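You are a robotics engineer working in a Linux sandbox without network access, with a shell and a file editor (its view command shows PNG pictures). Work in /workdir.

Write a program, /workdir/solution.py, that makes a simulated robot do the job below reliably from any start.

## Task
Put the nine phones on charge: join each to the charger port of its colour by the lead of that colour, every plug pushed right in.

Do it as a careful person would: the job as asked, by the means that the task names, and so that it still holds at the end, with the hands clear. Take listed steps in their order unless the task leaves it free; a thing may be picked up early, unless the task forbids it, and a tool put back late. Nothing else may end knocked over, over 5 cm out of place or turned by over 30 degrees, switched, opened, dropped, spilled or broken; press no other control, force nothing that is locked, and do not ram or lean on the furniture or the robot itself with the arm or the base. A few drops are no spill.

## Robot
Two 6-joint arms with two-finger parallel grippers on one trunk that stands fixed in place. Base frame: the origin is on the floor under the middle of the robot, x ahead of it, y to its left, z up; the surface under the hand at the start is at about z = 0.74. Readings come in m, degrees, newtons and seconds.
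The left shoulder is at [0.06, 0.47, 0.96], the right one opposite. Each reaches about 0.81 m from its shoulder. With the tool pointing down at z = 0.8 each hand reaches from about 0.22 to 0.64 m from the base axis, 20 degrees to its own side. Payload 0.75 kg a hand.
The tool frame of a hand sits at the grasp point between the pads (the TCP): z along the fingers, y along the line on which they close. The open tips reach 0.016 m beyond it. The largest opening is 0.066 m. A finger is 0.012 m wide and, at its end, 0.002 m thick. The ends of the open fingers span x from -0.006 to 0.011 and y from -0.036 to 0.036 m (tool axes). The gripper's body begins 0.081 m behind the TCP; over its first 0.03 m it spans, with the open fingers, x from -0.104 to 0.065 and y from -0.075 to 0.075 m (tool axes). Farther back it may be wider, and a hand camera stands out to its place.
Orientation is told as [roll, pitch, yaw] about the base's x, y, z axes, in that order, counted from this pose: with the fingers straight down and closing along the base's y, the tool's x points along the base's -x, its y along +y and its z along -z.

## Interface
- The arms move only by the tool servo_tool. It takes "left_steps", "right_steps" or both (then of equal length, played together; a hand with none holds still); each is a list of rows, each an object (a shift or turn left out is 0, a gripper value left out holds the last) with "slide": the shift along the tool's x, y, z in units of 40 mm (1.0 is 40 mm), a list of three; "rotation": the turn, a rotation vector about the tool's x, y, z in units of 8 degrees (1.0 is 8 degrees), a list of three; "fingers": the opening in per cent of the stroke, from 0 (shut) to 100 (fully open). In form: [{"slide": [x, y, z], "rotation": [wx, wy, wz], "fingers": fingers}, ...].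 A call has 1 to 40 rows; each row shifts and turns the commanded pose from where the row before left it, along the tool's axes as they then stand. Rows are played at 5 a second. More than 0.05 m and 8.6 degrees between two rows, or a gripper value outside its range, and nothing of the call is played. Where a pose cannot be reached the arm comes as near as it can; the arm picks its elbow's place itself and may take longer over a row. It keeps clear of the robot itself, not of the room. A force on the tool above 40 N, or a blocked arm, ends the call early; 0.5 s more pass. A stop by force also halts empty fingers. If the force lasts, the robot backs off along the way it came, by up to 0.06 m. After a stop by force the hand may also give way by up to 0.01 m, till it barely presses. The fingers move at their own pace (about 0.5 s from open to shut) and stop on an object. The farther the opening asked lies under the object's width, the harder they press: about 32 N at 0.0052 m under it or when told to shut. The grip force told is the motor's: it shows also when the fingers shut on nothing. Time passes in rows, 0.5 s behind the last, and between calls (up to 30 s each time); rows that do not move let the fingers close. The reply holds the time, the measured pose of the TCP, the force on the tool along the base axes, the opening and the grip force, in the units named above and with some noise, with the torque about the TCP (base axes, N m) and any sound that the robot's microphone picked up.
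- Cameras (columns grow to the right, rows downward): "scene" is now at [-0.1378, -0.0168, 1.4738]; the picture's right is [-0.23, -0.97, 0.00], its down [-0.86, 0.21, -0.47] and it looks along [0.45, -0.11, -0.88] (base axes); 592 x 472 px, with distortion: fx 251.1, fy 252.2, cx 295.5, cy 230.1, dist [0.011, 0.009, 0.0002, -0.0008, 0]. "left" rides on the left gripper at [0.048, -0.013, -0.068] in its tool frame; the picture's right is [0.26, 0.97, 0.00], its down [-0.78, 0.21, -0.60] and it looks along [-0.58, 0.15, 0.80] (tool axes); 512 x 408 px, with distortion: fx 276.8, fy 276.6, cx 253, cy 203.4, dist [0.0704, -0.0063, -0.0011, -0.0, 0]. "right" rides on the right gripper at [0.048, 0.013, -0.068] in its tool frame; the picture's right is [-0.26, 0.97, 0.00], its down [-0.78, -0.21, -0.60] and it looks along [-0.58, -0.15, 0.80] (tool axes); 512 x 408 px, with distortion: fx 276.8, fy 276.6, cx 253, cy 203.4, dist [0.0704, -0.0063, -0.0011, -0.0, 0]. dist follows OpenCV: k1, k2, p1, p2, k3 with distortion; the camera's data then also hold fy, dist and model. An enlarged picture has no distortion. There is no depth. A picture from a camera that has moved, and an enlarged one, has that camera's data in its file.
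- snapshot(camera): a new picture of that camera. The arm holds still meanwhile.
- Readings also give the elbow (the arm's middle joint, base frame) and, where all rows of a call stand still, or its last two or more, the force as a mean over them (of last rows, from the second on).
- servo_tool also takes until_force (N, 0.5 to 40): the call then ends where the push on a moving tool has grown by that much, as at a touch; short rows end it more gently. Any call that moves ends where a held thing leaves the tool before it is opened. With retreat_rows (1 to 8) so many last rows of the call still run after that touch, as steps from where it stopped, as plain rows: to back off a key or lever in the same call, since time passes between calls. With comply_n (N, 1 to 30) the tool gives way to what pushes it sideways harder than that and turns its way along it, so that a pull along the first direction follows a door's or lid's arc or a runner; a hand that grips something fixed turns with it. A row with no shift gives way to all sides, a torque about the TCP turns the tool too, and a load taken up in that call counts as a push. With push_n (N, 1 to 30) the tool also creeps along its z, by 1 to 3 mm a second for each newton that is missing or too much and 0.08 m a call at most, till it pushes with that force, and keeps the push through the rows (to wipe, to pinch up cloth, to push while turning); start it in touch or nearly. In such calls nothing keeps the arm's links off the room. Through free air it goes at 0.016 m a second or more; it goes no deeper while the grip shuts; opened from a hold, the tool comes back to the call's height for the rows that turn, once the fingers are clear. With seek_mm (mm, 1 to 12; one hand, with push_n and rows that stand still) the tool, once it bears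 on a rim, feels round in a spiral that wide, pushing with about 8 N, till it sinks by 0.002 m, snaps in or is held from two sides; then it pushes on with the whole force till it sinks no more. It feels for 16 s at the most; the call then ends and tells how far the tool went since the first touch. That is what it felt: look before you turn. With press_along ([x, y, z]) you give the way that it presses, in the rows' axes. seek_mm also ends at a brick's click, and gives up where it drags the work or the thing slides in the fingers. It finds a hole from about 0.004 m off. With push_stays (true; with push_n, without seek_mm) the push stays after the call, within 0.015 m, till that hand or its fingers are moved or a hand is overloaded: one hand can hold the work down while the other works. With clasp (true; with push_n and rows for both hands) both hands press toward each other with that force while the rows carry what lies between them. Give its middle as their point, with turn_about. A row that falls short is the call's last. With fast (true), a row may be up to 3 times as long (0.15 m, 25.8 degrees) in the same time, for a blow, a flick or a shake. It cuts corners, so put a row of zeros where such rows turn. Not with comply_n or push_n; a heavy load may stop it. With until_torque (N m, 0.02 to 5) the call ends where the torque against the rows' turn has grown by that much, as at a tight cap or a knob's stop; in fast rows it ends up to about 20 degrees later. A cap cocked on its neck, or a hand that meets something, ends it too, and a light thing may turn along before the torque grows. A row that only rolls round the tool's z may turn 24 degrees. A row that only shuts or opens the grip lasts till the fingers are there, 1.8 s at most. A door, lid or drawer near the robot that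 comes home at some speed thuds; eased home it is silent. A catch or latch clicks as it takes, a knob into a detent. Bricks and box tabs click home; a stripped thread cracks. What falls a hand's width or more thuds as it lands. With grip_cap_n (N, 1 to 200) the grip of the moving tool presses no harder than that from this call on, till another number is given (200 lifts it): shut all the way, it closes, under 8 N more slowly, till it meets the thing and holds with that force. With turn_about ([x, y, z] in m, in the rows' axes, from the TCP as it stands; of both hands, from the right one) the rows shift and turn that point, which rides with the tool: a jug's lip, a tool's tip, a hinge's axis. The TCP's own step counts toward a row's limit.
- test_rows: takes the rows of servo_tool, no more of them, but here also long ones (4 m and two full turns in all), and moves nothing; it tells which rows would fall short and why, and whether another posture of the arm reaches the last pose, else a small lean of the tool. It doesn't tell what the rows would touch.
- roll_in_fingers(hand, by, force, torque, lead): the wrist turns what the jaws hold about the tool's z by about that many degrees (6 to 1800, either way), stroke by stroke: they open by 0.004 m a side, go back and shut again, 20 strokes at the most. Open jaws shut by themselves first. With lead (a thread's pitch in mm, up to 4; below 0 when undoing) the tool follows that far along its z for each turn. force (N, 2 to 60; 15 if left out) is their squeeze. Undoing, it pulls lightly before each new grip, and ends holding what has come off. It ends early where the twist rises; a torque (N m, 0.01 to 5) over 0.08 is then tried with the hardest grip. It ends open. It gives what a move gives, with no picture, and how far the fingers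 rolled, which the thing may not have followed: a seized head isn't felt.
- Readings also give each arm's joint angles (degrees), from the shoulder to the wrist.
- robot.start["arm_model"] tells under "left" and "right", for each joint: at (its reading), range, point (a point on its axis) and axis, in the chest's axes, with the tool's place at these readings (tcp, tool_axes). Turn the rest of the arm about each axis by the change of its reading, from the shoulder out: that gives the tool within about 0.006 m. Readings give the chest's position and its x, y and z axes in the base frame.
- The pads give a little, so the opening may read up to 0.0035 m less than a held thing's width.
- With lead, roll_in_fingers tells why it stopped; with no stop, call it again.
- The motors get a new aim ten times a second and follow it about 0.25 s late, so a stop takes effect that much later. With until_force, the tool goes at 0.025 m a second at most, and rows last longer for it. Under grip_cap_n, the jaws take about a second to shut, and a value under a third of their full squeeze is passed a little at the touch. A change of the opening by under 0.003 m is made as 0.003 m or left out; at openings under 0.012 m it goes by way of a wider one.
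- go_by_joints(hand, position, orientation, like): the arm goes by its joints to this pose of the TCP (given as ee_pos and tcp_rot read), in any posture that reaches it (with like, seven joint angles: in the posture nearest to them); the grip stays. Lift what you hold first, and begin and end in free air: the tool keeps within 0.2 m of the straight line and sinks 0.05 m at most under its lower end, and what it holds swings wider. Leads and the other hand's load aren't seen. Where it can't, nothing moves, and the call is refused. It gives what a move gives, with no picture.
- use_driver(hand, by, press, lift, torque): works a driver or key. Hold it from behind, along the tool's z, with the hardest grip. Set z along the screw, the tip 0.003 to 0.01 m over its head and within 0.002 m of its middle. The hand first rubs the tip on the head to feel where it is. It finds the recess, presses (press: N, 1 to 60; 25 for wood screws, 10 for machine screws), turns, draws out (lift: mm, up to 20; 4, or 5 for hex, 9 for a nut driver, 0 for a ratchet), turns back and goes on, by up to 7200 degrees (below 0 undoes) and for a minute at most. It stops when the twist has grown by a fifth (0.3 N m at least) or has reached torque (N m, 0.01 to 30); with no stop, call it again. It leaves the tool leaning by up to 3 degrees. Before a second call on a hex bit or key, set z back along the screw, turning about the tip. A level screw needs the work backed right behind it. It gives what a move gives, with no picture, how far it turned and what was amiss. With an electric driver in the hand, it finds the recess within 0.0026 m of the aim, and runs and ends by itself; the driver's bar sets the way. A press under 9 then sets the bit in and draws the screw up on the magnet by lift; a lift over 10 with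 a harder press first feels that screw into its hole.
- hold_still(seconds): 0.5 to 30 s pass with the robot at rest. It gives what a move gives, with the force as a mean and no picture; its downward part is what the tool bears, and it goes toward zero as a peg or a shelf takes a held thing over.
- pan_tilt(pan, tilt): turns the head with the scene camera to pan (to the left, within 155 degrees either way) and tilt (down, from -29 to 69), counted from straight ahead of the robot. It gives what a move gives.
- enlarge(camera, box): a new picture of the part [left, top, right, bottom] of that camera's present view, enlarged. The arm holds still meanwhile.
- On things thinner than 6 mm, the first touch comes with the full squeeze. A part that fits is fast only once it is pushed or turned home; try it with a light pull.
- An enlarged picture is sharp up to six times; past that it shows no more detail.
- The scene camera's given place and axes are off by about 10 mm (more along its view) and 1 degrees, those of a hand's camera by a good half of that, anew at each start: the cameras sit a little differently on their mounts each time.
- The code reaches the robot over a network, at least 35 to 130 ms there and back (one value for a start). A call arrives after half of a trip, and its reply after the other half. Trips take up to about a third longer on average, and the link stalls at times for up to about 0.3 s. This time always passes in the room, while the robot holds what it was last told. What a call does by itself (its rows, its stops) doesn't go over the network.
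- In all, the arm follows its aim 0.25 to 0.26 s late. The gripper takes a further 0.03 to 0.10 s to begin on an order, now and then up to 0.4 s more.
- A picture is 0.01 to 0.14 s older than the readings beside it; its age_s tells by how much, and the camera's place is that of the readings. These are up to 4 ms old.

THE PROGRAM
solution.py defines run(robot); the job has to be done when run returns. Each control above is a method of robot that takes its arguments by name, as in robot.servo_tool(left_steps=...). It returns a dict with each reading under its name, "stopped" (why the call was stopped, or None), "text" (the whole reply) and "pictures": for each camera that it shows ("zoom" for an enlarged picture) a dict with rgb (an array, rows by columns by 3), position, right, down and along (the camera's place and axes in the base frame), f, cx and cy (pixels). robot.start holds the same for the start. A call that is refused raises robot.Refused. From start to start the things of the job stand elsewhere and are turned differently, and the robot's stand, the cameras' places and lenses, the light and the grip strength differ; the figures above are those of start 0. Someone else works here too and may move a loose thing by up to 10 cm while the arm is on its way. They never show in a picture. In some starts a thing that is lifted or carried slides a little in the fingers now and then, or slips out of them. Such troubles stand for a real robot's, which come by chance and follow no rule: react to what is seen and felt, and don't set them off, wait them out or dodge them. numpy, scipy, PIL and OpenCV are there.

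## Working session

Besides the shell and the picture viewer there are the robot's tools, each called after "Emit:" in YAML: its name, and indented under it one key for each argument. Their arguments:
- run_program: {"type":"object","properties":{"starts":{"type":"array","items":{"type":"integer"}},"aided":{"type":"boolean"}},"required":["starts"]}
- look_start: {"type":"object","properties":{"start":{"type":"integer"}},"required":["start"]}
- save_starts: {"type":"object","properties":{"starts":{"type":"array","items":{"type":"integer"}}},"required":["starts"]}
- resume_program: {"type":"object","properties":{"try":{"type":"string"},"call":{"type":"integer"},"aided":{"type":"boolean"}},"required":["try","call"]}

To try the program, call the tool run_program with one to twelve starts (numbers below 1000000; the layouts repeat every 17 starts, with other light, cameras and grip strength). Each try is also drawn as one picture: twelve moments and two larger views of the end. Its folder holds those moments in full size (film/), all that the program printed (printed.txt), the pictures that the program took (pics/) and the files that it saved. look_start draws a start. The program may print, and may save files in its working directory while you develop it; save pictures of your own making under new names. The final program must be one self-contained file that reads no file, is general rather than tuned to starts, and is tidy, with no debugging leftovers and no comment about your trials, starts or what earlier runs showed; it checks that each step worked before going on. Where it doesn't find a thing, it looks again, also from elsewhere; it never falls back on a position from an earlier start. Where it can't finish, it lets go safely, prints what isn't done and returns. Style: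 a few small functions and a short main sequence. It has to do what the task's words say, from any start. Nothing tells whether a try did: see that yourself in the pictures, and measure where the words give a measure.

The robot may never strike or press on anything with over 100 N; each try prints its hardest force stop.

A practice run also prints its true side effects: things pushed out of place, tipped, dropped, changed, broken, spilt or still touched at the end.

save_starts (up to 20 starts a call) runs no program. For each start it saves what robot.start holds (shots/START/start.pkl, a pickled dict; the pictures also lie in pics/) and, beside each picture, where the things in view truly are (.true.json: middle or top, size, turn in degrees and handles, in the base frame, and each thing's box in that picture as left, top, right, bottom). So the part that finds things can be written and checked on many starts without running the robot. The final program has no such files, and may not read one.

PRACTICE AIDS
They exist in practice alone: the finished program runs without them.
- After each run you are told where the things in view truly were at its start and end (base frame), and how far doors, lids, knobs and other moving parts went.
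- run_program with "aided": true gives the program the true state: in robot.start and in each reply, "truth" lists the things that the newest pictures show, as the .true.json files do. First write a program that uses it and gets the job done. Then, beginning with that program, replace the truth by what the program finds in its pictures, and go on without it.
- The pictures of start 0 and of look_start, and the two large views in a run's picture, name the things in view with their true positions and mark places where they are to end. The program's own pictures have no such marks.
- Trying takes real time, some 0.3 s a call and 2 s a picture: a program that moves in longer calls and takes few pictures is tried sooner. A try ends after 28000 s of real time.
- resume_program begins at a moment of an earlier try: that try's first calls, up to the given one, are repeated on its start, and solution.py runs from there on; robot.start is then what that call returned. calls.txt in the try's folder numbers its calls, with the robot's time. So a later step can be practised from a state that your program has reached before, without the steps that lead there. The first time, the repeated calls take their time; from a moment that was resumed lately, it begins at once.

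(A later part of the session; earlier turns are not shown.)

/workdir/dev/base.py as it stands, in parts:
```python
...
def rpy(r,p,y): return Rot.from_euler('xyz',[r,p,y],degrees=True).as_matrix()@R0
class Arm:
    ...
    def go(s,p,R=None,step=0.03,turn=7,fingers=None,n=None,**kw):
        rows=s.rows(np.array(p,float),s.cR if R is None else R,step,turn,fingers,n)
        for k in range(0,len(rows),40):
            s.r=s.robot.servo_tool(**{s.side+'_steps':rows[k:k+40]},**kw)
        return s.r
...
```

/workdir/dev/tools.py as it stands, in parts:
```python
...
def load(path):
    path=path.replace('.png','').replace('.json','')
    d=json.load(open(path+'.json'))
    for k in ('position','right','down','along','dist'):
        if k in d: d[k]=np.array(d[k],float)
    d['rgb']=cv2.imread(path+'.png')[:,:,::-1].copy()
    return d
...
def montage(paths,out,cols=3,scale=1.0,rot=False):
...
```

```bash
cd /workdir; ls runs/007*/; python3 -c "
import sys; sys.path.insert(0,'dev')
from base import *
d=pickle.load(open('runs/007_start0/log.pkl','rb'))
for e in d['log']:
    if e['tag'] in('step','hold'):
        r=e['r']; print(e['tag'],np.round(e['cp']*1000),np.round(np.array(r['left_ee_pos'])*1000,1),r['left_tcp_rot'],r['left_contact_force'],[r['left_joint angles'][i] for i in (0,1,3,4,5,6)])
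" | sed 's/, / /g' | awk 'NR<=42 || NR>60'
```

```text
runs/007_start0/:
calls.txt
film
film.png
log.pkl
pics
printed.txt
solution.py

runs/007_start17/:
calls.txt
film
film.png
log.pkl
pics
printed.txt
solution.py
step [420.  80. 800.] [418.1  79.6 791.7] [0.8 -29.3 -0.4] [4.6 -8.2 -4.1] [56.4 39.5 89.2 -38.7 41.4 83.5]
step [420.  80. 802.] [417.6  80.2 793.5] [0.7 -29.4 -0.5] [4.8 -7.8 -4.5] [56.4 39.1 89.6 -38.8 41.2 83.5]
step [420.  80. 804.] [417.8  80.6 795.3] [0.6 -29.4 -0.3] [4.2 -6.6 -5.8] [56.4 38.9 89.6 -38.6 41.4 83.5]
step [420.  80. 806.] [417.5  81.2 796.5] [0.7 -29.3 -0.2] [2.6 -5.6 -5.4] [56.4 38.7 89.6 -38.4 41.7 83.3]
step [420.  80. 808.] [417.1  81.4 797.7] [0.8 -29.3 -0.3] [2.5 -5.2 -5.3] [56.4 38.5 89.7 -38.2 41.9 83.0]
step [420.  80. 810.] [417.3  81.5 799.7] [0.8 -29.3 -0.3] [2.5 -3.9 -5.2] [56.4 38.3 89.7 -38.0 42.1 82.8]
step [420.  80. 812.] [417.2  81.7 802.3] [0.9 -29.3 -0.3] [2.8 -5.1 -4.8] [56.4 38.0 89.7 -37.8 42.4 82.4]
step [420.  80. 810.] [417.2  81.8 802.7] [0.9 -29.2 -0.3] [2.0 -3.8 -2.9] [56.4 37.9 89.7 -37.8 42.4 82.4]
step [420.  80. 808.] [417.8  81.1 803.1] [0.7 -29.4 -0.4] [0.0 -2.1 -0.8] [56.4 37.9 89.6 -37.9 42.2 82.4]
step [420.  80. 806.] [418.3  80.2 803.5] [0.4 -29.6 -0.2] [0.7 -1.9 -0.3] [56.4 37.9 89.6 -38.1 41.9 82.7]
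step [420.  80. 804.] [418.4  79.5 803.7] [0.2 -29.7 -0.2] [0.6 -1.7 0.8] [56.4 37.9 89.7 -38.3 41.7 82.8]
step [420.  80. 802.] [419.   79.  803.8] [-0.1 -29.9 0.0] [-1.2 -0.2 1.7] [56.4 37.9 89.7 -38.5 41.5 83.2]
step [420.  80. 800.] [419.6  78.1 804. ] [-0.3 -30.0 0.0] [-0.8 2.4 3.1] [56.4 37.9 89.7 -38.7 41.3 83.4]
step [420.  80. 798.] [419.6  78.4 802.2] [-0.3 -30.0 0.0] [-0.7 0.8 2.8] [56.4 38.2 89.7 -38.9 41.2 83.6]
step [420.  80. 796.] [419.8  78.1 800.6] [-0.3 -30.0 0.0] [-1.4 1.2 2.6] [56.4 38.4 89.7 -39.0 41.0 83.8]
step [420.  80. 794.] [419.7  78.2 798.4] [-0.3 -30.0 0.1] [-0.8 1.9 3.9] [56.4 38.6 89.7 -39.2 40.8 84.1]
step [420.  80. 792.] [419.7  78.4 796.8] [-0.3 -30.0 0.1] [-1.0 1.1 3.4] [56.4 38.8 89.7 -39.4 40.6 84.3]
step [420.  80. 794.] [419.7  78.5 796.7] [-0.3 -30.0 0.1] [-1.5 1.9 1.4] [56.4 38.8 89.7 -39.4 40.6 84.3]
step [420.  80. 796.] [419.7  78.9 796.6] [-0.2 -29.9 0.2] [0.4 1.3 0.7] [56.4 38.8 89.7 -39.3 40.8 84.3]
step [420.  80. 798.] [419.1  79.6 796.3] [0.0 -29.8 0.2] [0.1 -0.4 -0.8] [56.3 38.8 89.7 -39.1 41.0 84.2]
step [420.  80. 800.] [418.7  80.1 796.1] [0.3 -29.6 0.0] [0.6 -2.4 -2.4] [56.3 38.8 89.7 -38.9 41.2 83.9]
step [420.  82. 800.] [418.4  80.9 795.6] [0.3 -29.6 -0.1] [3.9 -6.0 -3.4] [56.3 38.8 89.8 -38.9 41.1 83.8]
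step [420.  84. 800.] [417.4  83.  793.1] [0.6 -29.4 -0.4] [3.9 -8.1 -3.9] [56.3 38.8 90.4 -39.1 40.8 83.8]
step [420.  86. 800.] [417.2  84.7 792.2] [0.7 -29.3 -0.5] [4.8 -8.4 -4.8] [56.2 38.7 90.7 -39.1 40.6 83.8]
step [420.  88. 800.] [416.9  87.6 792.3] [0.8 -29.3 -0.7] [4.7 -8.1 -3.9] [56.0 38.3 91.4 -39.3 40.3 83.8]
step [420.  90. 800.] [417.2  89.  791.8] [0.8 -29.3 -0.6] [5.4 -7.8 -3.2] [55.8 38.2 91.8 -39.5 40.0 84.0]
step [420.  92. 800.] [417.5  90.7 792.4] [0.7 -29.3 -0.5] [4.7 -7.1 -4.7] [55.7 38.0 92.1 -39.6 39.8 84.0]
step [420.  90. 800.] [417.5  90.8 792.5] [0.7 -29.3 -0.5] [3.5 -4.7 -4.2] [55.7 38.0 92.2 -39.6 39.8 84.1]
step [420.  88. 800.] [417.4  91.6 792.7] [0.9 -29.3 -0.5] [-0.5 3.4 -1.5] [55.7 37.9 92.1 -39.6 40.1 84.1]
step [420.  86. 800.] [418.3  90.1 794.3] [0.7 -29.4 -0.2] [-1.9 3.0 -2.0] [55.7 37.9 91.8 -39.4 40.3 84.1]
step [420.  84. 800.] [419.8  88.5 796.9] [0.4 -29.6 0.2] [-2.9 5.0 -0.3] [55.7 37.9 91.2 -39.3 40.6 84.1]
step [420.  82. 800.] [420.9  86.5 798.9] [0.2 -29.7 0.4] [-4.3 6.4 0.7] [55.8 37.9 90.8 -39.1 40.9 84.0]
step [420.  80. 800.] [421.1  83.4 801.4] [-0.1 -29.9 0.6] [-4.4 7.5 2.6] [56.0 38.0 90.2 -39.0 41.1 83.9]
step [420.  78. 800.] [420.4  80.9 802.1] [-0.1 -29.9 0.5] [-4.1 8.1 2.2] [56.2 38.1 89.7 -38.7 41.5 83.8]
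step [420.  76. 800.] [420.8  79.4 801.9] [-0.1 -29.9 0.6] [-4.9 7.0 1.5] [56.2 38.3 89.4 -38.6 41.6 83.8]
step [420.  74. 800.] [420.5  76.8 802.6] [-0.2 -29.9 0.6] [-4.5 8.5 2.0] [56.4 38.5 88.7 -38.4 42.0 83.6]
step [420.  72. 800.] [420.9  75.  802.4] [-0.2 -29.9 0.6] [-4.4 8.0 3.5] [56.5 38.8 88.2 -38.2 42.3 83.5]
step [420.  74. 800.] [421.   74.6 802.3] [-0.3 -29.9 0.6] [-0.1 1.1 0.6] [56.5 38.9 88.1 -38.2 42.2 83.4]
step [420.  76. 800.] [420.5  75.  801.1] [-0.2 -29.9 0.3] [2.6 -3.7 0.8] [56.5 38.9 88.4 -38.4 41.9 83.4]
step [420.  78. 800.] [419.8  76.1 799.3] [-0.1 -29.8 0.0] [2.9 -3.9 0.4] [56.5 38.9 88.8 -38.5 41.6 83.4]
step [420.  80. 800.] [418.   78.4 796.7] [0.4 -29.6 -0.4] [3.0 -6.1 -2.6] [56.5 38.9 89.4 -38.7 41.4 83.4]
step [422.  80. 800.] [419.1  79.2 796.5] [0.3 -29.6 -0.2] [1.9 -1.9 -0.6] [56.3 38.9 89.4 -38.7 41.3 83.4]
step [420.  80. 800.] [416.1  81.1 795.3] [0.6 -29.5 -0.3] [-2.5 2.8 -1.4] [56.5 38.6 90.1 -38.9 41.2 83.8]
hold [420.  80. 800.] [417.1  80.9 796.1] [0.4 -29.5 -0.2] [-2.8 3.4 -0.8] [56.5 38.6 90.0 -38.8 41.3 83.8]
hold [420.  80. 800.] [417.6  80.6 796.6] [0.4 -29.6 -0.2] [-2.0 2.2 -0.3] [56.5 38.6 89.9 -38.8 41.3 83.8]
hold [420.  80. 800.] [417.8  80.3 797.1] [0.3 -29.6 -0.1] [-1.3 0.6 -0.9] [56.4 38.6 89.8 -38.8 41.3 83.8]
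```

```bash
cd /workdir; cat > dev/kin.py <<'EOF'
import numpy as np, cv2
def rotm(v): return cv2.Rodrigues(np.asarray(v,float))[0]
def rotv(R): return cv2.Rodrigues(np.ascontiguousarray(R))[0][:,0]
J6=[0,1,3,4,5,6]
class Kin:
    def __init__(s,m,chest):
        s.at=np.radians(m['at'])[J6]; s.pt=np.array(m['point'])[J6]+chest; s.ax=np.array(m['axis'])[J6]; s.ax/=np.linalg.norm(s.ax,axis=1)[:,None]
        s.p0=np.array(m['tcp'])+chest; u,_,vt=np.linalg.svd(np.array(m['tool_axes']).T); s.R0=u@vt
        s.lim=np.radians(m['range'])[J6]
    def fk(s,q):
        R=np.eye(3); t=np.zeros(3); A=[];P=[]
        for a,p,d in zip(s.ax,s.pt,q-s.at):
            A.append(R@a); P.append(R@p+t)
            Rj=rotm(a*d); t=t+R@(p-Rj@p); R=R@Rj
        p=R@s.p0+t; A=np.array(A)
        return p,R@s.R0,np.vstack([np.cross(A,p-np.array(P)).T,A.T])
    def ik(s,p,R,q):
        q=np.array(q,float)
        for _ in range(30):
            pp,RR,J=s.fk(q); e=np.r_[p-pp,rotv(R@RR.T)]
            if np.abs(e).max()<1e-6: break
            q+=np.clip(np.linalg.solve(J.T@J+1e-6*np.eye(6),J.T@e),-.3,.3)
        return q
EOF
python3 -c "
import sys; sys.path.insert(0,'dev')
from base import *; from kin import *
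np.set_printoptions(precision=2,suppress=True,linewidth=200)
for run in ('007_start0','007_start17'):
  d=pickle.load(open(f'runs/{run}/log.pkl','rb'))
  K={s:Kin(d['model'][s],np.array([0,0,0.96])) for s in ('left','right')}
  n=0
  for e in d['log']:
    s=e['side']; r=e['r']; q=np.radians(r[s+'_joint angles'])[J6]
    p,R,J=K[s].fk(q); pr=np.array(r[s+'_ee_pos']); Rr=rpy(*r[s+'_tcp_rot'])
    qm=K[s].ik(pr,Rr,q); qc=K[s].ik(e['cp'],e['cR'],q)
    tau=J.T@np.r_[r[s+'_contact_force'],r[s+'_moment']]
    n+=1
    if (e['tag']=='sfm' and run=='007_start0') or (e['tag']=='step' and n%3==0 and n<70): print(e['tag'],s[0],'fk',(p-pr)*1000,'cmd-meas',np.degrees(qc-qm),'tau',tau)
"

```

```text
sfm l fk [ 0.01  0.51 -0.61] cmd-meas [ 0.25  0.55 -0.51 -0.41  0.12  0.2 ] tau [-1.22 -0.77  1.56  0.25  1.37  0.01]
sfm l fk [0.08 0.21 0.41] cmd-meas [-0.11  0.68 -0.99  0.34  0.28 -0.89] tau [-0.68 -0.13  2.01  0.41  1.2   0.07]
sfm l fk [ 0.08  0.11 -0.4 ] cmd-meas [-0.36  0.51 -0.48  0.19 -0.29 -0.45] tau [-0.41  0.08  2.44  0.33  1.45  0.  ]
sfm l fk [ 0.06  0.21 -1.01] cmd-meas [ 0.12  0.54 -0.71 -0.39  0.28 -0.05] tau [-1.22  0.34  2.55  0.63  2.05  0.11]
sfm l fk [-0.22  0.16 -0.59] cmd-meas [-0.08  0.32 -0.5   0.12 -0.22 -0.23] tau [-1.19  0.77  2.76  0.45  2.19  0.04]
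sfm l fk [0.29 0.06 0.22] cmd-meas [-0.    0.14 -0.17  0.1  -0.27 -0.07] tau [-1.22  1.2   3.21  0.26  2.48  0.01]
step l fk [0.42 0.33 0.11] cmd-meas [-0.15 -1.18  0.62 -0.54 -0.31  0.4 ] tau [ 1.16  0.63 -2.16 -0.14 -1.65 -0.03]
step l fk [ 0.2  -0.13  0.21] cmd-meas [-0.1  -1.06  0.08 -0.25  0.03 -0.13] tau [ 1.    1.74 -0.72  0.18 -1.21  0.04]
step l fk [-0.24  0.51 -0.52] cmd-meas [-0.13 -1.04  0.   -0.17 -0.08 -0.15] tau [ 0.74  1.5  -0.77  0.06 -1.09  0.02]
step l fk [-0.04 -0.38  0.13] cmd-meas [-0.11 -0.28  0.11 -0.41 -0.27  0.32] tau [ 0.38 -0.04 -0.5  -0.01 -0.29 -0.02]
step l fk [-0.28  0.32 -0.07] cmd-meas [-0.1   0.4   0.18 -0.46 -0.2   0.5 ] tau [-0.56 -1.14  0.07 -0.14  0.54 -0.04]
step l fk [-0.3   0.23 -0.21] cmd-meas [-0.09  0.43  0.21 -0.5  -0.29  0.48] tau [-0.42 -1.64 -0.33 -0.14  0.43  0.01]
step l fk [-0.42  0.03 -0.13] cmd-meas [-0.05 -0.    0.19 -0.3  -0.08  0.09] tau [-0.61 -0.32  0.01 -0.1   0.16  0.04]
step l fk [ 0.33  0.12 -0.14] cmd-meas [-0.17 -0.65  0.4  -0.37 -0.18  0.11] tau [ 0.54  0.66 -1.55 -0.08 -1.14  0.06]
step l fk [ 0.04 -0.16  0.27] cmd-meas [-0.24 -0.95  0.28 -0.48 -0.13  0.5 ] tau [ 1.09  0.52 -2.24 -0.19 -1.61 -0.03]
step l fk [-0.21  0.36 -0.79] cmd-meas [-0.1  -0.83  0.09 -0.44  0.    0.39] tau [ 0.34  1.22 -0.92 -0.06 -0.92 -0.01]
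step l fk [ 0.41 -0.15  0.24] cmd-meas [ 0.3  -0.03 -0.52 -0.14  0.04 -0.04] tau [-0.69  1.02  2.1   0.29  0.99  0.04]
step l fk [-0.09 -0.07 -0.04] cmd-meas [ 0.23  0.51 -0.46 -0.18 -0.08 -0.07] tau [-1.28  0.17  2.48  0.17  1.57  0.01]
step l fk [0.16 0.42 0.17] cmd-meas [ 0.3   0.54 -0.45 -0.22 -0.03 -0.07] tau [-1.17 -0.49  2.12  0.17  1.59  0.05]
step l fk [-0.09  0.32 -0.24] cmd-meas [-0.06 -0.27  0.45 -0.44 -0.1   0.35] tau [ 0.2  -0.94 -1.8  -0.24 -0.77  0.04]
step l fk [-0.12  0.24 -0.6 ] cmd-meas [-0.3  -0.16 -0.27 -0.23 -0.11 -0.18] tau [0.58 0.48 0.87 0.3  0.25 0.06]
step l fk [-0.18  0.27 -0.7 ] cmd-meas [-0.29  0.38 -0.64 -0.25  0.06 -0.08] tau [-0.1   0.28  2.27  0.43  1.23  0.04]
step l fk [ 0.04 -0.28  0.24] cmd-meas [ 0.12  0.05  0.33 -0.47 -0.05  0.44] tau [ 0.25 -1.09 -0.97 -0.19 -0.28 -0.05]
step l fk [-0.05  0.3  -0.23] cmd-meas [ 0.3  -0.45  0.52 -0.49 -0.14  0.48] tau [ 0.75 -0.7  -2.17 -0.26 -1.16 -0.03]
step l fk [ 0.04  0.58 -0.28] cmd-meas [ 0.39 -0.98  0.49 -0.48 -0.19  0.5 ] tau [ 0.17  0.69 -2.06 -0.3  -1.41 -0.02]
sfm r fk [-0.18  0.34 -0.01] cmd-meas [ 0.33  0.48 -0.69  0.15  0.19 -0.15] tau [-1.18  0.05  2.1   0.39  0.95 -0.04]
sfm r fk [ 0.05 -0.37 -0.4 ] cmd-meas [-0.14  0.56 -0.47 -0.52 -0.2   0.47] tau [-0.43 -0.77  1.69  0.3   0.81 -0.01]
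sfm r fk [0.1  0.51 0.39] cmd-meas [-0.35  0.62 -0.41  0.33 -0.35 -0.62] tau [ 0.05 -0.02  2.25  0.36  0.84  0.02]
sfm r fk [-0.33  0.15 -0.29] cmd-meas [ 0.33 -0.98 -0.26 -0.28 -0.1   0.25] tau [-0.2   2.54  1.48  0.41 -0.27 -0.06]
sfm r fk [0.41 0.11 0.05] cmd-meas [-0.17  0.51 -0.42 -0.16 -0.28 -0.11] tau [-0.87  0.31  2.59  0.5   1.35  0.03]
sfm r fk [ 0.08 -0.19 -0.49] cmd-meas [-0.19  0.52 -0.55  0.42 -0.21 -0.43] tau [-0.3  -0.17  2.45  0.37  1.46  0.02]
sfm r fk [ 0.29 -0.34  0.27] cmd-meas [ 0.21 -0.57 -0.09 -0.28 -0.21  0.6 ] tau [ 0.12  0.8   1.13  0.35  0.42 -0.06]
sfm r fk [-0.31  0.18 -0.39] cmd-meas [-0.18  0.21 -0.21  0.02 -0.74 -0.07] tau [-1.27  1.05  3.37  0.64  2.18  0.05]
sfm r fk [-0.1  -0.19 -0.33] cmd-meas [-0.11  0.14 -0.1   0.09 -0.43 -0.23] tau [-1.43  0.23  2.78  0.16  2.13  0.04]
step l fk [ 0.39 -0.2   0.47] cmd-meas [-0.05 -1.16  0.49 -0.51  0.07  0.33] tau [ 1.12  0.65 -2.18 -0.21 -1.66 -0.07]
step l fk [ 0.18  0.3  -0.24] cmd-meas [-0.05 -1.03  0.05 -0.43  0.2  -0.04] tau [ 0.82  1.37 -0.68  0.09 -1.02  0.01]
step l fk [ 0.13 -0.15  0.2 ] cmd-meas [-0.01 -0.93 -0.12 -0.25  0.38 -0.16] tau [ 0.46  1.83 -0.72  0.08 -1.12  0.08]
step l fk [ 0.19 -0.27  0.11] cmd-meas [-0.02 -0.22 -0.05 -0.55  0.14  0.46] tau [ 0.03 -0.34 -0.61 -0.11 -0.22 -0.02]
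step l fk [ 0.01  0.38 -0.21] cmd-meas [-0.04  0.43  0.08 -0.58 -0.03  0.44] tau [-0.2  -1.45 -0.56 -0.22  0.21 -0.06]
step l fk [ 0.02 -0.02 -0.2 ] cmd-meas [-0.02  0.67  0.06 -0.63 -0.04  0.5 ] tau [ 0.11 -1.55 -0.85 -0.19  0.01 -0.04]
step l fk [ 0.15 -0.19 -0.04] cmd-meas [-0.02  0.16 -0.03 -0.29  0.23 -0.18] tau [ 0.35  0.24 -0.34  0.01 -0.37  0.02]
step l fk [-0.08 -0.1  -0.24] cmd-meas [-0.13 -0.57  0.41 -0.48  0.02  0.  ] tau [ 0.61  0.26 -1.79 -0.12 -1.18  0.07]
step l fk [0.16 0.39 0.12] cmd-meas [-0.2  -1.07  0.47 -0.58  0.03  0.28] tau [ 0.96  1.31 -1.87 -0.01 -1.59  0.07]
step l fk [-0.22  0.09 -0.41] cmd-meas [-0.05 -0.62 -0.26 -0.52  0.32  0.43] tau [-0.1   1.22  0.51  0.09 -0.1  -0.03]
step l fk [ 0.3  -0.5   0.42] cmd-meas [ 0.31  0.13 -0.63 -0.37  0.2  -0.  ] tau [-0.5   0.22  1.61  0.17  0.91 -0.01]
step l fk [ 0.05 -0.08 -0.04] cmd-meas [ 0.4   0.5  -0.5  -0.34  0.23  0.  ] tau [-0.74 -0.12  2.23  0.27  1.43  0.04]
step l fk [-0.3   0.3  -0.35] cmd-meas [ 0.43  0.57 -0.57 -0.35  0.29 -0.06] tau [-0.89  0.31  2.61  0.31  1.59  0.03]
step l fk [ 0.    0.24 -0.06] cmd-meas [-0.02 -0.22  0.23 -0.47  0.05  0.17] tau [ 0.57 -0.43 -1.67 -0.21 -0.9  -0.02]
step l fk [ 0.21  0.34 -0.11] cmd-meas [-0.25 -0.12 -0.43 -0.33  0.14 -0.2 ] tau [0.28 1.18 1.54 0.37 0.53 0.03]
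step l fk [-0.07  0.16 -0.12] cmd-meas [-0.23  0.42 -0.64 -0.32  0.27 -0.14] tau [-0.04  0.88  2.61  0.47  1.24  0.03]
step l fk [0.21 0.2  0.33] cmd-meas [ 0.15  0.18  0.28 -0.71  0.04  0.59] tau [-0.08 -1.06 -1.   -0.2  -0.23  0.  ]
step l fk [-0.2   0.08  0.38] cmd-meas [ 0.41 -0.33  0.26 -0.59  0.16  0.51] tau [ 0.19 -0.07 -1.76 -0.29 -0.98 -0.02]
step l fk [-0.11  0.08 -0.19] cmd-meas [ 0.39 -0.75  0.32 -0.42  0.13  0.39] tau [ 1.15  0.12 -2.25 -0.23 -1.5  -0.08]
```

```bash
cd /workdir; python3 -c "
import sys; sys.path.insert(0,'dev')
from base import *; from tools import *
d=pickle.load(open('runs/007_start0/log.pkl','rb'))
S=[e for e in d['log'] if e['tag']=='sfm']
dec=lambda p: cv2.imdecode(p['rgb'],1)[:,:,::-1].copy()
ims=[dec(S[0]['pics'][2]),dec(S[1]['pics'][2]),dec(S[2]['pics'][4])]
F=[e for e in d['log'] if e['tag']=='fingers']
ims+=[dec(F[2]['pics'][1]),dec(F[6]['pics'][1]),dec(F[7]['pics'][1])]
montage(ims,'tmp/a.png',3,rot=True)
"

```

```text
(no output)
```

View /workdir/tmp/a.png

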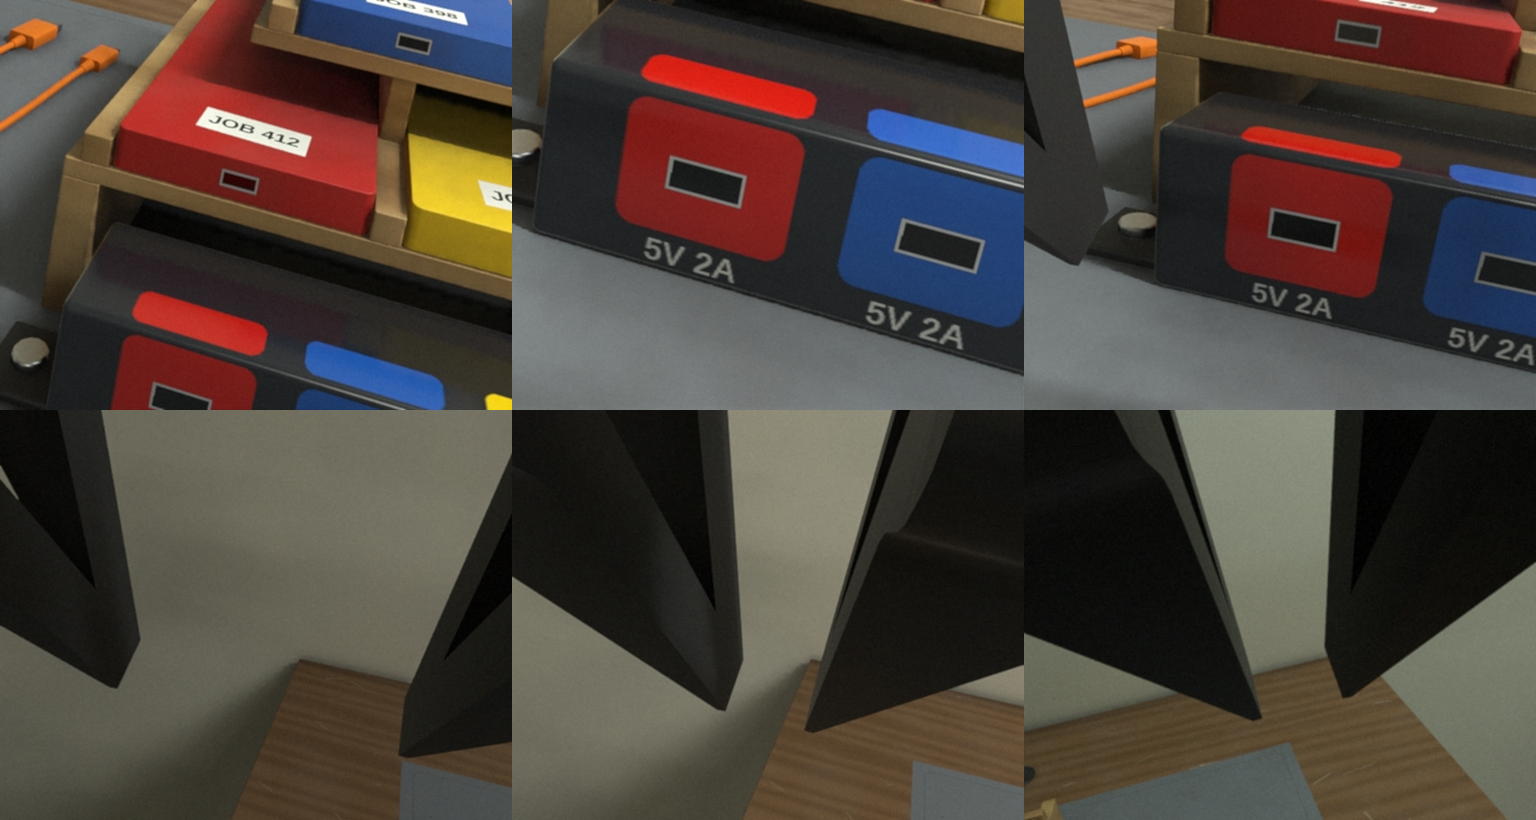

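```bash
cd /workdir; cat > dev/sfm.py <<'EOF'
import sys; sys.path.insert(0,'/workdir/dev')
from base import *; from kin import *; from tools import montage
from scipy.optimize import least_squares
def dec(p):
    p=dict(p); p['rgb']=cv2.imdecode(p['rgb'],1); return p
def camT(p):
    T=np.eye(4); u,_,vt=np.linalg.svd(np.array([p['right'],p['down'],p['along']]).T); T[:3,:3]=u@vt; T[:3,3]=p['position']; return T
def proj(p,T,X):
    c=(X-T[:3,3])@T[:3,:3]; return c[...,:2]/c[...,2:]*p['f']+[p['cx'],p['cy']]
def rims(p):
    im=p['rgb'].astype('f4'); g=cv2.GaussianBlur(im.max(2),(0,0),0.8); mn=cv2.GaussianBlur(im.min(2),(0,0),0.6); out=[]
    for th in (35,45,55,65,80):
        cs,_=cv2.findContours((mn<th).astype('u1'),cv2.RETR_LIST,cv2.CHAIN_APPROX_NONE)
        for c in cs:
            a=cv2.contourArea(c,True)
            if not 150<abs(a)<8000: continue
            q=cv2.approxPolyDP(c,0.035*cv2.arcLength(c,True),True)[:,0].astype(float)
            if len(q)!=4 or abs(cv2.contourArea(q.astype('f4')))<0.85*abs(a): continue
            m=q.mean(0)
            if g[int(m[1]),int(m[0])]>70 or q.min()<8 or q[:,0].max()>503 or q[:,1].max()>im.shape[0]-9: continue
            if any(np.linalg.norm(m-o.mean(0))<6 for o in out): continue
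            out.append(q)
    return out
if __name__=='__main__':
    d=pickle.load(open('/workdir/runs/007_start0/log.pkl','rb'))
    rays=[]
    for n,e in enumerate([e for e in d['log'] if e['tag']=='sfm']):
        for p in map(dec,e['pics'][1:]):
            T=camT(p)
            for q in rims(p):
                r=T[:3,:3]@np.r_[(q.mean(0)-[p['cx'],p['cy']])/p['f'],1]
                X=T[:3,3]+r*(0.492-T[0,3])/r[0]; X2=T[:3,3]+r*(0.52-T[0,3])/r[0]
                size=max(np.linalg.norm(q-np.roll(q,1,0),axis=1))/p['f']*(0.492-T[0,3])/r[0]
                if n in (0,1,2,3,5,6,8): print(n,e['side'],T[:3,3],X,X2[1:],round(size*1000,1))
EOF
python3 dev/sfm.py
```

```text
0 left [0.3179 0.0891 0.9161] [0.492  0.0321 0.8082] [0.023  0.7908] 8.2
0 left [0.3179 0.0891 0.9161] [0.492  0.0116 0.8539] [-0.0009  0.8439] 6.8
0 left [0.3179 0.0891 0.9161] [0.492  0.108  0.8069] [0.111  0.7894] 7.8
0 left [0.3179 0.0891 0.9161] [0.492  0.0739 0.8535] [0.0714 0.8434] 6.7
0 left [0.3179 0.0891 0.9161] [0.492  0.0739 0.8532] [0.0715 0.8431] 6.5
1 left [0.3565 0.0873 0.8525] [0.492  0.0138 0.7496] [-0.0014  0.7284] 15.4
1 left [0.3565 0.0873 0.8525] [0.492  0.1113 0.7476] [0.1163 0.726 ] 14.4
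1 left [0.3565 0.0873 0.8525] [0.492  0.0621 0.7486] [0.0569 0.7271] 14.7
1 left [0.3566 0.0872 0.8525] [0.492  0.0738 0.839 ] [0.0711 0.8362] 6.1
1 left [0.3566 0.0872 0.8525] [0.492  0.1059 0.8037] [0.1098 0.7936] 9.4
2 left [0.361  0.0855 0.8224] [0.492  0.1045 0.8007] [0.1086 0.796 ] 7.4
2 left [0.361  0.0855 0.8224] [0.492  0.11   0.7537] [0.1153 0.739 ] 14.4
3 left [ 0.3176 -0.0319  0.9155] [ 0.492  -0.1482  0.8521] [-0.1669  0.8419] 6.9
3 left [ 0.3176 -0.0319  0.9155] [ 0.492  -0.1354  0.8061] [-0.152   0.7885] 8.6
3 left [ 0.3176 -0.0319  0.9155] [ 0.492  -0.0227  0.8514] [-0.0213  0.8411] 6.4
3 left [ 0.3176 -0.0319  0.9155] [0.492  0.0172 0.8048] [0.0251 0.787 ] 7.7
3 left [ 0.3176 -0.0319  0.9155] [ 0.492  -0.0597  0.8053] [-0.0641  0.7876] 8.0
3 left [ 0.3176 -0.0319  0.9155] [0.492  0.0299 0.7366] [0.0398 0.7079] 14.0
3 left [ 0.3176 -0.0319  0.9155] [0.492  0.095  0.8041] [0.1154 0.7863] 7.1
3 left [ 0.3176 -0.0319  0.9155] [0.492  0.1288 0.7354] [0.1546 0.7064] 12.8
3 left [ 0.3176 -0.0319  0.9155] [0.492 0.079 0.736] [0.0968 0.7072] 13.1
3 left [ 0.3176 -0.0319  0.9155] [0.492  0.0297 0.7368] [0.0396 0.7081] 13.4
3 left [ 0.3176 -0.0319  0.9156] [0.492  0.041  0.8512] [0.0527 0.8409] 6.4
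3 left [ 0.3176 -0.0319  0.9156] [ 0.492  -0.0228  0.8514] [-0.0214  0.8411] 6.8
5 left [ 0.3639 -0.0331  0.8209] [ 0.492  -0.016   0.6803] [-0.0122  0.6496] 13.5
5 left [ 0.3639 -0.0331  0.8209] [0.492  0.026  0.6049] [0.039  0.5577] 9.5
5 left [ 0.3639 -0.0331  0.8209] [0.492  0.0283 0.7517] [0.0418 0.7366] 13.8
5 left [ 0.3639 -0.0331  0.8209] [ 0.492  -0.0219  0.7524] [-0.0194  0.7374] 14.8
6 right [ 0.3172 -0.211   0.9139] [ 0.492  -0.2471  0.811 ] [-0.2529  0.7945] 7.4
6 right [ 0.3172 -0.211   0.9139] [ 0.492  -0.1711  0.809 ] [-0.1647  0.7922] 8.0
6 right [ 0.3172 -0.211   0.9139] [ 0.492  -0.2576  0.746 ] [-0.2651  0.7191] 13.7
6 right [ 0.3172 -0.211   0.9139] [ 0.492  -0.2088  0.8552] [-0.2084  0.8458] 6.6
6 right [ 0.3173 -0.211   0.9139] [ 0.492  -0.1456  0.8536] [-0.1351  0.8439] 6.9
6 right [ 0.3173 -0.211   0.9139] [ 0.492  -0.1712  0.809 ] [-0.1648  0.7922] 8.4
6 right [ 0.3173 -0.211   0.9139] [ 0.492  -0.095   0.8071] [-0.0764  0.79  ] 9.0
6 right [ 0.3173 -0.211   0.9139] [ 0.492  -0.2088  0.8552] [-0.2085  0.8458] 6.3
8 right [ 0.3619 -0.206   0.8222] [ 0.492  -0.2543  0.7587] [-0.2647  0.7451] 13.6
8 right [ 0.3619 -0.206   0.8222] [ 0.492  -0.2055  0.7576] [-0.2054  0.7437] 14.4
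```

```bash
cd /workdir; cat > dev/sfm2.py <<'EOF'
from sfm import *
from scipy.ndimage import map_coordinates
NOM=np.array([[150,25,25],[30,65,140],[175,155,25],[35,100,40],[175,105,135],[180,90,20],[25,105,110],[180,180,175],[85,40,130]],float)
def colour(c):
    c=c/np.linalg.norm(c); return np.argmax(NOM@c/np.linalg.norm(NOM,axis=1))
def centre(g,k,t):  # station frame: x into the ports, y left, origin at middle charger port
    o=[0,0] if t==0 else g[0:2] if k%2==0 else g[2:4]
    return np.array([o[0],(4-k)*0.044,o[1]])
def pose(v): T=np.eye(4); T[:3,:3]=rotm(v[3:]); T[:3,3]=v[:3]; return T
views=[]
for run in ('007_start0','007_start17'):
  d=pickle.load(open(f'/workdir/runs/{run}/log.pkl','rb'))
  for e in [e for e in d['log'] if e['tag']=='sfm']:
    obs=[]; pics=list(map(dec,e['pics'][1:])); T=camT(pics[0])
    for p in pics:
        for q in rims(p):
            m=q.mean(0); r=T[:3,:3]@np.r_[(m-[p['cx'],p['cy']])/p['f'],1]; X=T[:3,3]+r*(0.48-T[0,3])/r[0]
            if X[2]<0.725: continue
            s=m+(q-m)*1.6; c=np.median([p['rgb'][int(np.clip(v,0,p['rgb'].shape[0]-1)),int(np.clip(u,0,511))] for u,v in s],0)
            obs.append((p,colour(c),int(X[2]>0.778),m))
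    if len({o[1:3] for o in obs})>=4: views.append(dict(T=T,obs=obs,pics=pics,run=run,e=e))
S=np.eye(4); S[:3,3]=[0.485,-0.072,0.76]
for v in views: v['T0']=np.linalg.inv(S)@v['T']
def res(x):
    g=x[:4]; out=[]
    for i,v in enumerate(views):
        d=x[4+6*i:10+6*i]; T=v['T0']@pose(d)
        for p,k,t,m in v['obs']: out+=list(proj(p,T,centre(g,k,t))-m)
        out+=list(d/[.1,.1,.1,.5,.5,.5])
    return np.array(out)
x=np.r_[0.02,0.04,0.05,0.075,np.zeros(6*len(views))]
x=least_squares(res,x,loss='cauchy',f_scale=30,x_scale='jac').x
x=least_squares(res,x,loss='cauchy',f_scale=2,x_scale='jac').x
print(len(views),x[:4],np.percentile(np.abs(res(x)),[50,90,99]))
for i,v in enumerate(views): v['Tc']=v['T0']@pose(x[4+6*i:10+6*i])
# edge refinement: g = offsets(4), charger ridge half w,h, phone ridge half w,h
def edges(v,g):
    out=[]
    for p in v['pics']:
        mn=p['rgb'].astype('f4').min(2)
        for k in range(9):
            for t in (0,1):
                if k==7: continue
                c=centre(g,k,t); h=g[4+2*t:6+2*t]; cur=[]
                for ax,sg in ((1,1),(1,-1),(2,1),(2,-1)):
                    n=np.eye(3)[ax]*sg; a=np.eye(3)[3-ax]
                    ts=np.linspace(-.001,.001,81); ss=np.linspace(-.7,.7,15)*h[2-ax]
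                    uv=proj(p,v['Tc'],c+n*h[ax-1]+ts[:,None,None]*n+ss[None,:,None]*a)
                    if uv.min()<1 or uv[...,0].max()>510 or uv[...,1].max()>mn.shape[0]-2: break
                    pr=map_coordinates(mn,[uv[...,1],uv[...,0]],order=1).mean(1); j=pr.argmax()
                    if not 12<j<68 or pr[j]-pr[:j].min()<25 or pr[j]-pr[j:].min()<15: break
                    lo=np.interp((pr[j]+pr[:j].min())/2,np.maximum.accumulate(pr[:j+1]),ts[:j+1]); hi=np.interp((pr[j]+pr[j:].min())/2,np.maximum.accumulate(pr[j:][::-1]),ts[j:][::-1])
                    m=c+n*(h[ax-1]+(lo+hi)/2); a0,a1=proj(p,v['Tc'],np.array([m,m+a*1e-3])); nn=(a1-a0)[::-1]*[1,-1]
                    cur.append((p,k,t,ax,sg,a0,nn/np.linalg.norm(nn),hi-lo))
                if len(cur)==4: out+=cur
    return out
g=np.r_[x[:4],.0066,.0029,.0048,.0019]
for it in range(3):
    for v in views: v['ed']=edges(v,g)
    V=[v for v in views if len(v['ed'])>=12]
    def res2(x):
        g=x[:8]; out=[]
        for i,v in enumerate(V):
            d=x[8+6*i:14+6*i]; T=v['Tc']@pose(d)
            for p,k,t,ax,sg,m,n,w in v['ed']:
                X=centre(g,k,t); X[ax]+=sg*g[4+2*t+ax-1]; out.append((proj(p,T,X)-m)@n)
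            out+=list(d/[.1,.1,.1,.5,.5,.5])
        return np.array(out)
    x=least_squares(res2,np.r_[g,np.zeros(6*len(V))],loss='cauchy',f_scale=1,x_scale='jac',max_nfev=8).x; g=x[:8]
    print(len(V),g*1000,np.percentile(np.abs(res2(x)),[50,90,99]),[np.median([e[7] for v in V for e in v['ed'] if e[2]==t])*1000 for t in (0,1)])
    for i,v in enumerate(V): v['Tc']=v['Tc']@pose(x[8+6*i:14+6*i])
for v in V:
    W=v['T']@np.linalg.inv(v['Tc']); print(v['run'],v['e']['side'],v['e']['cp'],len(v['ed']),'cam read',v['T'][:3,3],'in station',v['Tc'][:3,3],'diff',v['T'][:3,3]-v['Tc'][:3,3],'rot',np.round(np.degrees(rotv(W[:3,:3])),1))
pickle.dump(V,open('/workdir/tmp/views.pkl','wb'))
EOF
cd dev; time python3 sfm2.py
```

```text
22 [0.0419 0.0348 0.0835 0.073 ] [  0.1078   0.6548 643.9687]
20 [41.9479 34.8338 83.4793 73.0412  6.6     2.9     4.8     1.9   ] [1.1783 2.1645 3.4299] [np.float64(0.6600035014066953), np.float64(0.7587116716978815)]
20 [41.9479 34.8338 83.4793 73.0412  6.6     2.9     4.8     1.9   ] [1.1783 2.1645 3.4299] [np.float64(0.6600035014066953), np.float64(0.7587116716978815)]
20 [41.9479 34.8338 83.4793 73.0412  6.6     2.9     4.8     1.9   ] [1.1783 2.1645 3.4299] [np.float64(0.6600035014066953), np.float64(0.7587116716978815)]
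007_start0 left [0.4 0.1 0.9] 20 cam read [0.3179 0.0891 0.9161] in station [-0.1599  0.1586  0.159 ] diff [ 0.4778 -0.0695  0.7571] rot [-0.1  0.4  1.3]
007_start0 left [0.44 0.1  0.83] 20 cam read [0.3565 0.0873 0.8525] in station [-0.1214  0.1577  0.0926] diff [ 0.4779 -0.0704  0.7599] rot [-0.1  0.3  1.5]
007_start0 left [ 0.4  -0.02  0.9 ] 48 cam read [ 0.3176 -0.0319  0.9155] in station [-0.1599  0.0351  0.1589] diff [ 0.4775 -0.067   0.7566] rot [0.  0.7 0.9]
007_start0 left [ 0.44 -0.02  0.83] 36 cam read [ 0.3579 -0.0325  0.8517] in station [-0.1195  0.0346  0.092 ] diff [ 0.4774 -0.0671  0.7597] rot [-0.1  0.8  0.8]
007_start0 right [ 0.4  -0.22  0.9 ] 20 cam read [ 0.3172 -0.211   0.9139] in station [-0.1597 -0.137   0.1556] diff [ 0.4769 -0.074   0.7583] rot [-1.5 -0.2  0.1]
007_start0 right [ 0.44 -0.22  0.83] 16 cam read [ 0.357  -0.2082  0.8522] in station [-0.1214 -0.1349  0.089 ] diff [ 0.4784 -0.0733  0.7632] rot [-1.4  0.1 -0. ]
007_start0 right [ 0.4  -0.12  0.9 ] 20 cam read [ 0.3183 -0.1114  0.9052] in station [-0.1596 -0.0353  0.1462] diff [ 0.4779 -0.0761  0.759 ] rot [-1.6  0.2  0.1]
007_start0 right [ 0.44 -0.12  0.83] 16 cam read [ 0.3573 -0.1076  0.8532] in station [-0.1212 -0.0317  0.0909] diff [ 0.4785 -0.0759  0.7623] rot [-1.5  0.2  0.1]
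007_start0 right [ 0.4  -0.02  0.9 ] 24 cam read [ 0.3183 -0.0101  0.9083] in station [-0.1599  0.068   0.149 ] diff [ 0.4782 -0.0781  0.7593] rot [-1.7  0.6  0.3]
007_start0 right [ 0.44 -0.02  0.83] 24 cam read [ 0.3577 -0.0081  0.8521] in station [-0.1211  0.0697  0.0902] diff [ 0.4788 -0.0778  0.7619] rot [-1.6  0.5  0.3]
007_start17 left [0.4 0.1 0.9] 28 cam read [0.3193 0.0888 0.9163] in station [-0.1726  0.1567  0.1641] diff [ 0.4919 -0.0679  0.7522] rot [0.5 0.8 0.9]
007_start17 left [0.44 0.1  0.83] 12 cam read [0.3604 0.0869 0.8541] in station [-0.1318  0.1544  0.1013] diff [ 0.4922 -0.0675  0.7528] rot [0.2 0.5 0.9]
007_start17 left [ 0.4  -0.02  0.9 ] 48 cam read [ 0.3192 -0.032   0.9162] in station [-0.1725  0.0319  0.1651] diff [ 0.4917 -0.0639  0.7511] rot [0.3 1.1 0.3]
007_start17 left [ 0.44 -0.02  0.83] 40 cam read [ 0.3593 -0.0326  0.8522] in station [-0.1321  0.0314  0.0992] diff [ 0.4914 -0.064   0.753 ] rot [0.2 1.  0.3]
007_start17 right [ 0.4  -0.22  0.9 ] 24 cam read [ 0.3166 -0.212   0.9139] in station [-0.1578 -0.1381  0.1535] diff [ 0.4744 -0.0739  0.7604] rot [-1.1 -0.4 -0.3]
007_start17 right [ 0.44 -0.22  0.83] 16 cam read [ 0.3567 -0.2101  0.8516] in station [-0.1183 -0.1359  0.0882] diff [ 0.475  -0.0742  0.7634] rot [-1.  -0.8 -0.2]
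007_start17 right [ 0.4  -0.12  0.9 ] 36 cam read [ 0.3179 -0.1124  0.9043] in station [-0.1574 -0.0357  0.1439] diff [ 0.4753 -0.0767  0.7604] rot [-1.2 -0.3 -0. ]
007_start17 right [ 0.44 -0.12  0.83] 28 cam read [ 0.3574 -0.1104  0.8521] in station [-0.1174 -0.0335  0.0899] diff [ 0.4748 -0.0769  0.7622] rot [-0.9 -0.8 -0. ]
007_start17 right [ 0.4  -0.02  0.9 ] 40 cam read [ 0.3162 -0.0113  0.9051] in station [-0.1592  0.0671  0.1456] diff [ 0.4754 -0.0784  0.7595] rot [-1.3 -0.1  0.1]
007_start17 right [ 0.44 -0.02  0.83] 16 cam read [ 0.3584 -0.0098  0.85  ] in station [-0.1173  0.0683  0.0881] diff [ 0.4757 -0.0781  0.7619] rot [-1.2 -0.4  0. ]
real	0m43.690s
user	0m51.997s
sys	0m0.694s
```

```bash
cd /workdir/dev; cat >> kin.py <<'EOF'
def gauss_newton(f,x,scale=1.0,steps=6,eps=1e-6):
    x=np.array(x,float)
    for _ in range(steps):
        r=f(x); J=np.array([(f(x+eps*e)-r)/eps for e in np.eye(len(x))]).T
        w=1/(1+(r/scale)**2); x=x-np.linalg.solve(J.T@(J*w[:,None]),J.T@(w*r))
    return x
EOF
sed -i 's/(4-k)\*0.044/(4-k)*0.043/; s/x=least_squares(res2.*\.x; g=/x=gauss_newton(res2,np.r_[g,np.zeros(6*len(V))],1.0,3); g=/' sfm2.py; sed -i "s/^for v in V:$/for v in V[:10]:/" sfm2.py; time python3 sfm2.py
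```

```text
22 [0.041  0.034  0.0816 0.0714] [  0.1162   0.6548 643.9637]
20 [41.0719 33.9587 81.7351 71.2352  6.9437  3.176   5.072   2.132 ] [0.071  0.258  0.7006] [np.float64(0.6933111441368749), np.float64(0.7637574179964178)]
20 [40.9734 34.078  81.5159 71.4681  6.9579  3.1799  5.0883  2.1492] [0.072  0.2623 0.6978] [np.float64(0.70855708935065), np.float64(0.786684036806255)]
20 [40.9337 34.1254 81.4324 71.5608  6.9581  3.1773  5.089   2.1497] [0.0724 0.2659 0.7013] [np.float64(0.7087178504074587), np.float64(0.7866860888519774)]
007_start0 left [0.4 0.1 0.9] 20 cam read [0.3179 0.0891 0.9161] in station [-0.1562  0.1553  0.1556] diff [ 0.4741 -0.0662  0.7605] rot [-0.   0.4  1.3]
007_start0 left [0.44 0.1  0.83] 20 cam read [0.3565 0.0873 0.8525] in station [-0.1188  0.1535  0.0907] diff [ 0.4753 -0.0662  0.7618] rot [-0.2  0.3  1.4]
007_start0 left [ 0.4  -0.02  0.9 ] 48 cam read [ 0.3176 -0.0319  0.9155] in station [-0.1566  0.0343  0.1549] diff [ 0.4742 -0.0662  0.7606] rot [0.1 0.9 0.9]
007_start0 left [ 0.44 -0.02  0.83] 36 cam read [ 0.3579 -0.0325  0.8517] in station [-0.117   0.0337  0.0899] diff [ 0.4749 -0.0662  0.7618] rot [-0.1  0.8  0.8]
007_start0 right [ 0.4  -0.22  0.9 ] 20 cam read [ 0.3172 -0.211   0.9139] in station [-0.1565 -0.1349  0.151 ] diff [ 0.4737 -0.0761  0.7629] rot [-1.6  0.1 -0.1]
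007_start0 right [ 0.44 -0.22  0.83] 16 cam read [ 0.357  -0.2082  0.8522] in station [-0.1188 -0.1317  0.0868] diff [ 0.4758 -0.0765  0.7654] rot [-1.4  0.2 -0. ]
007_start0 right [ 0.4  -0.12  0.9 ] 32 cam read [ 0.3183 -0.1114  0.9052] in station [-0.1565 -0.0348  0.1423] diff [ 0.4748 -0.0766  0.7629] rot [-1.7  0.4  0.1]
007_start0 right [ 0.44 -0.12  0.83] 20 cam read [ 0.3573 -0.1076  0.8532] in station [-0.1187 -0.031   0.0886] diff [ 0.476  -0.0766  0.7646] rot [-1.5  0.3  0.1]
007_start0 right [ 0.4  -0.02  0.9 ] 32 cam read [ 0.3183 -0.0101  0.9083] in station [-0.1564  0.0662  0.1456] diff [ 0.4747 -0.0763  0.7627] rot [-1.7  0.6  0.2]
007_start0 right [ 0.44 -0.02  0.83] 28 cam read [ 0.3577 -0.0081  0.8521] in station [-0.1184  0.0682  0.0879] diff [ 0.4761 -0.0763  0.7642] rot [-1.5  0.6  0.3]
real	0m48.516s
user	0m55.655s
sys	0m0.681s
```

```bash
cd /workdir
tail -6 runs/004_start0/calls.txt; cat > dev/e5.py <<'EOF'
def brief(r): return ' | '.join(l for l in r['text'].split('\n') if not l.startswith(('right','chest','head','left_elbow','left joints','left_joint')))
def run(robot):
    L=Arm(robot,'left'); out=open('log.txt','w')
    def rep(tag,r):
        print(tag,brief(r),[(t['centre'],t['yaw'],t['tilt']) for t in r.get('truth',[]) if t['name']=='red large plug'],file=out,flush=True)
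    box=[170,100,340,236]
    rep('test',robot.test_rows(left_steps=[{'slide':[0,0,0.1]}]))
    L.r=robot.go_by_joints(hand='left',position=[0.441,0.1065,0.769],orientation=[0,-30,0]); rep('gbj',L.r)
    L.cp=np.array([0.441,0.1065,0.769]); L.cR=rpy(0,-30,0)
    robot.enlarge(camera='left',box=box)
    rep('touch',L.go(L.cp+[0.012,0,0],step=0.002,until_force=8))
    robot.enlarge(camera='left',box=box)
    along=(L.cR.T@[1,0,0]).tolist()
    r=robot.servo_tool(left_steps=[{}]*5,push_n=20,seek_mm=4,press_along=along); rep('seek',r)
    robot.enlarge(camera='left',box=box)
    rep('hold',robot.hold_still(seconds=1))
    r=robot.servo_tool(left_steps=[{'fingers':45}]*3); rep('open',r)
    robot.enlarge(camera='left',box=box)
    L.r=r; L.cp=L.pos
    rep('up',L.go(L.cp+[-0.02,0,0.05]))
    robot.enlarge(camera='left',box=[170,0,340,136])
    robot.snapshot(camera='left')
    robot.enlarge(camera='scene', box=[150,120,320,260])
EOF
cat dev/base.py dev/e5.py > solution.py
```

```text
26 15.8 s enlarge
27 18.0 s servo_tool
28 18.1 s enlarge
29 18.2 s snapshot
30 18.4 s snapshot
31 18.5 s enlarge
```

Emit:
resume_program:
  try: "runs/004_start0"
  call: 27
  aided: true

```text
start 0: the program ran to its end; ended at 44 s after 14 calls; force stops 0; side effects: none; picture: runs/008_start0/film.png
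truly, at the start (base frame, m): red charging lead middle [0.26, 0.075, 0.742]; red large plug middle [0.326, 0.123, 0.744], turned -69.0 degrees; red small plug middle [0.34, 0.083, 0.743], turned -69.0 degrees; blue charging lead middle [0.573, -0.361, 0.742]; blue large plug middle [0.65, -0.334, 0.744], turned -86.0 degrees; blue small plug middle [0.651, -0.376, 0.743], turned -86.0 degrees; yellow charging lead middle [0.312, 0.298, 0.742]; yellow large plug middle [0.392, 0.316, 0.744], turned -92.0 degrees; yellow small plug middle [0.388, 0.274, 0.743], turned -92.0 degrees; green charging lead middle [0.425, -0.475, 0.742]; green large plug middle [0.497, -0.435, 0.744], turned -76.0 degrees; green small plug middle [0.505, -0.476, 0.743], turned -76.0 degrees; pink charging lead middle [0.272, -0.255, 0.742]; pink large plug middle [0.347, -0.224, 0.744], turned -82.0 degrees; pink small plug middle [0.351, -0.265, 0.743], turned -82.0 degrees; orange charging lead middle [0.614, 0.234, 0.742]
truly, at the end (base frame, m): red charging lead middle [0.356, 0.12, 0.742]; red large plug middle [0.459, 0.104, 0.744], turned -106.0 degrees; red small plug middle [0.331, 0.027, 0.743], turned -176.0 degrees; yellow charging lead middle [0.312, 0.298, 0.742]; yellow large plug middle [0.392, 0.316, 0.744], turned -92.0 degrees; yellow small plug middle [0.388, 0.274, 0.743], turned -92.0 degrees; green charging lead middle [0.425, -0.475, 0.742]; green large plug middle [0.497, -0.435, 0.744], turned -76.0 degrees; green small plug middle [0.505, -0.476, 0.743], turned -76.0 degrees; pink charging lead middle [0.272, -0.255, 0.742]; pink large plug middle [0.347, -0.224, 0.744], turned -82.0 degrees; pink small plug middle [0.351, -0.265, 0.743], turned -82.0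 degrees; orange charging lead middle [0.614, 0.234, 0.742]; orange large plug middle [0.696, 0.243, 0.744], turned -99.0 degrees; orange small plug middle [0.687, 0.202, 0.743], turned -99.0 degrees; teal charging lead middle [0.477, 0.338, 0.742]
```

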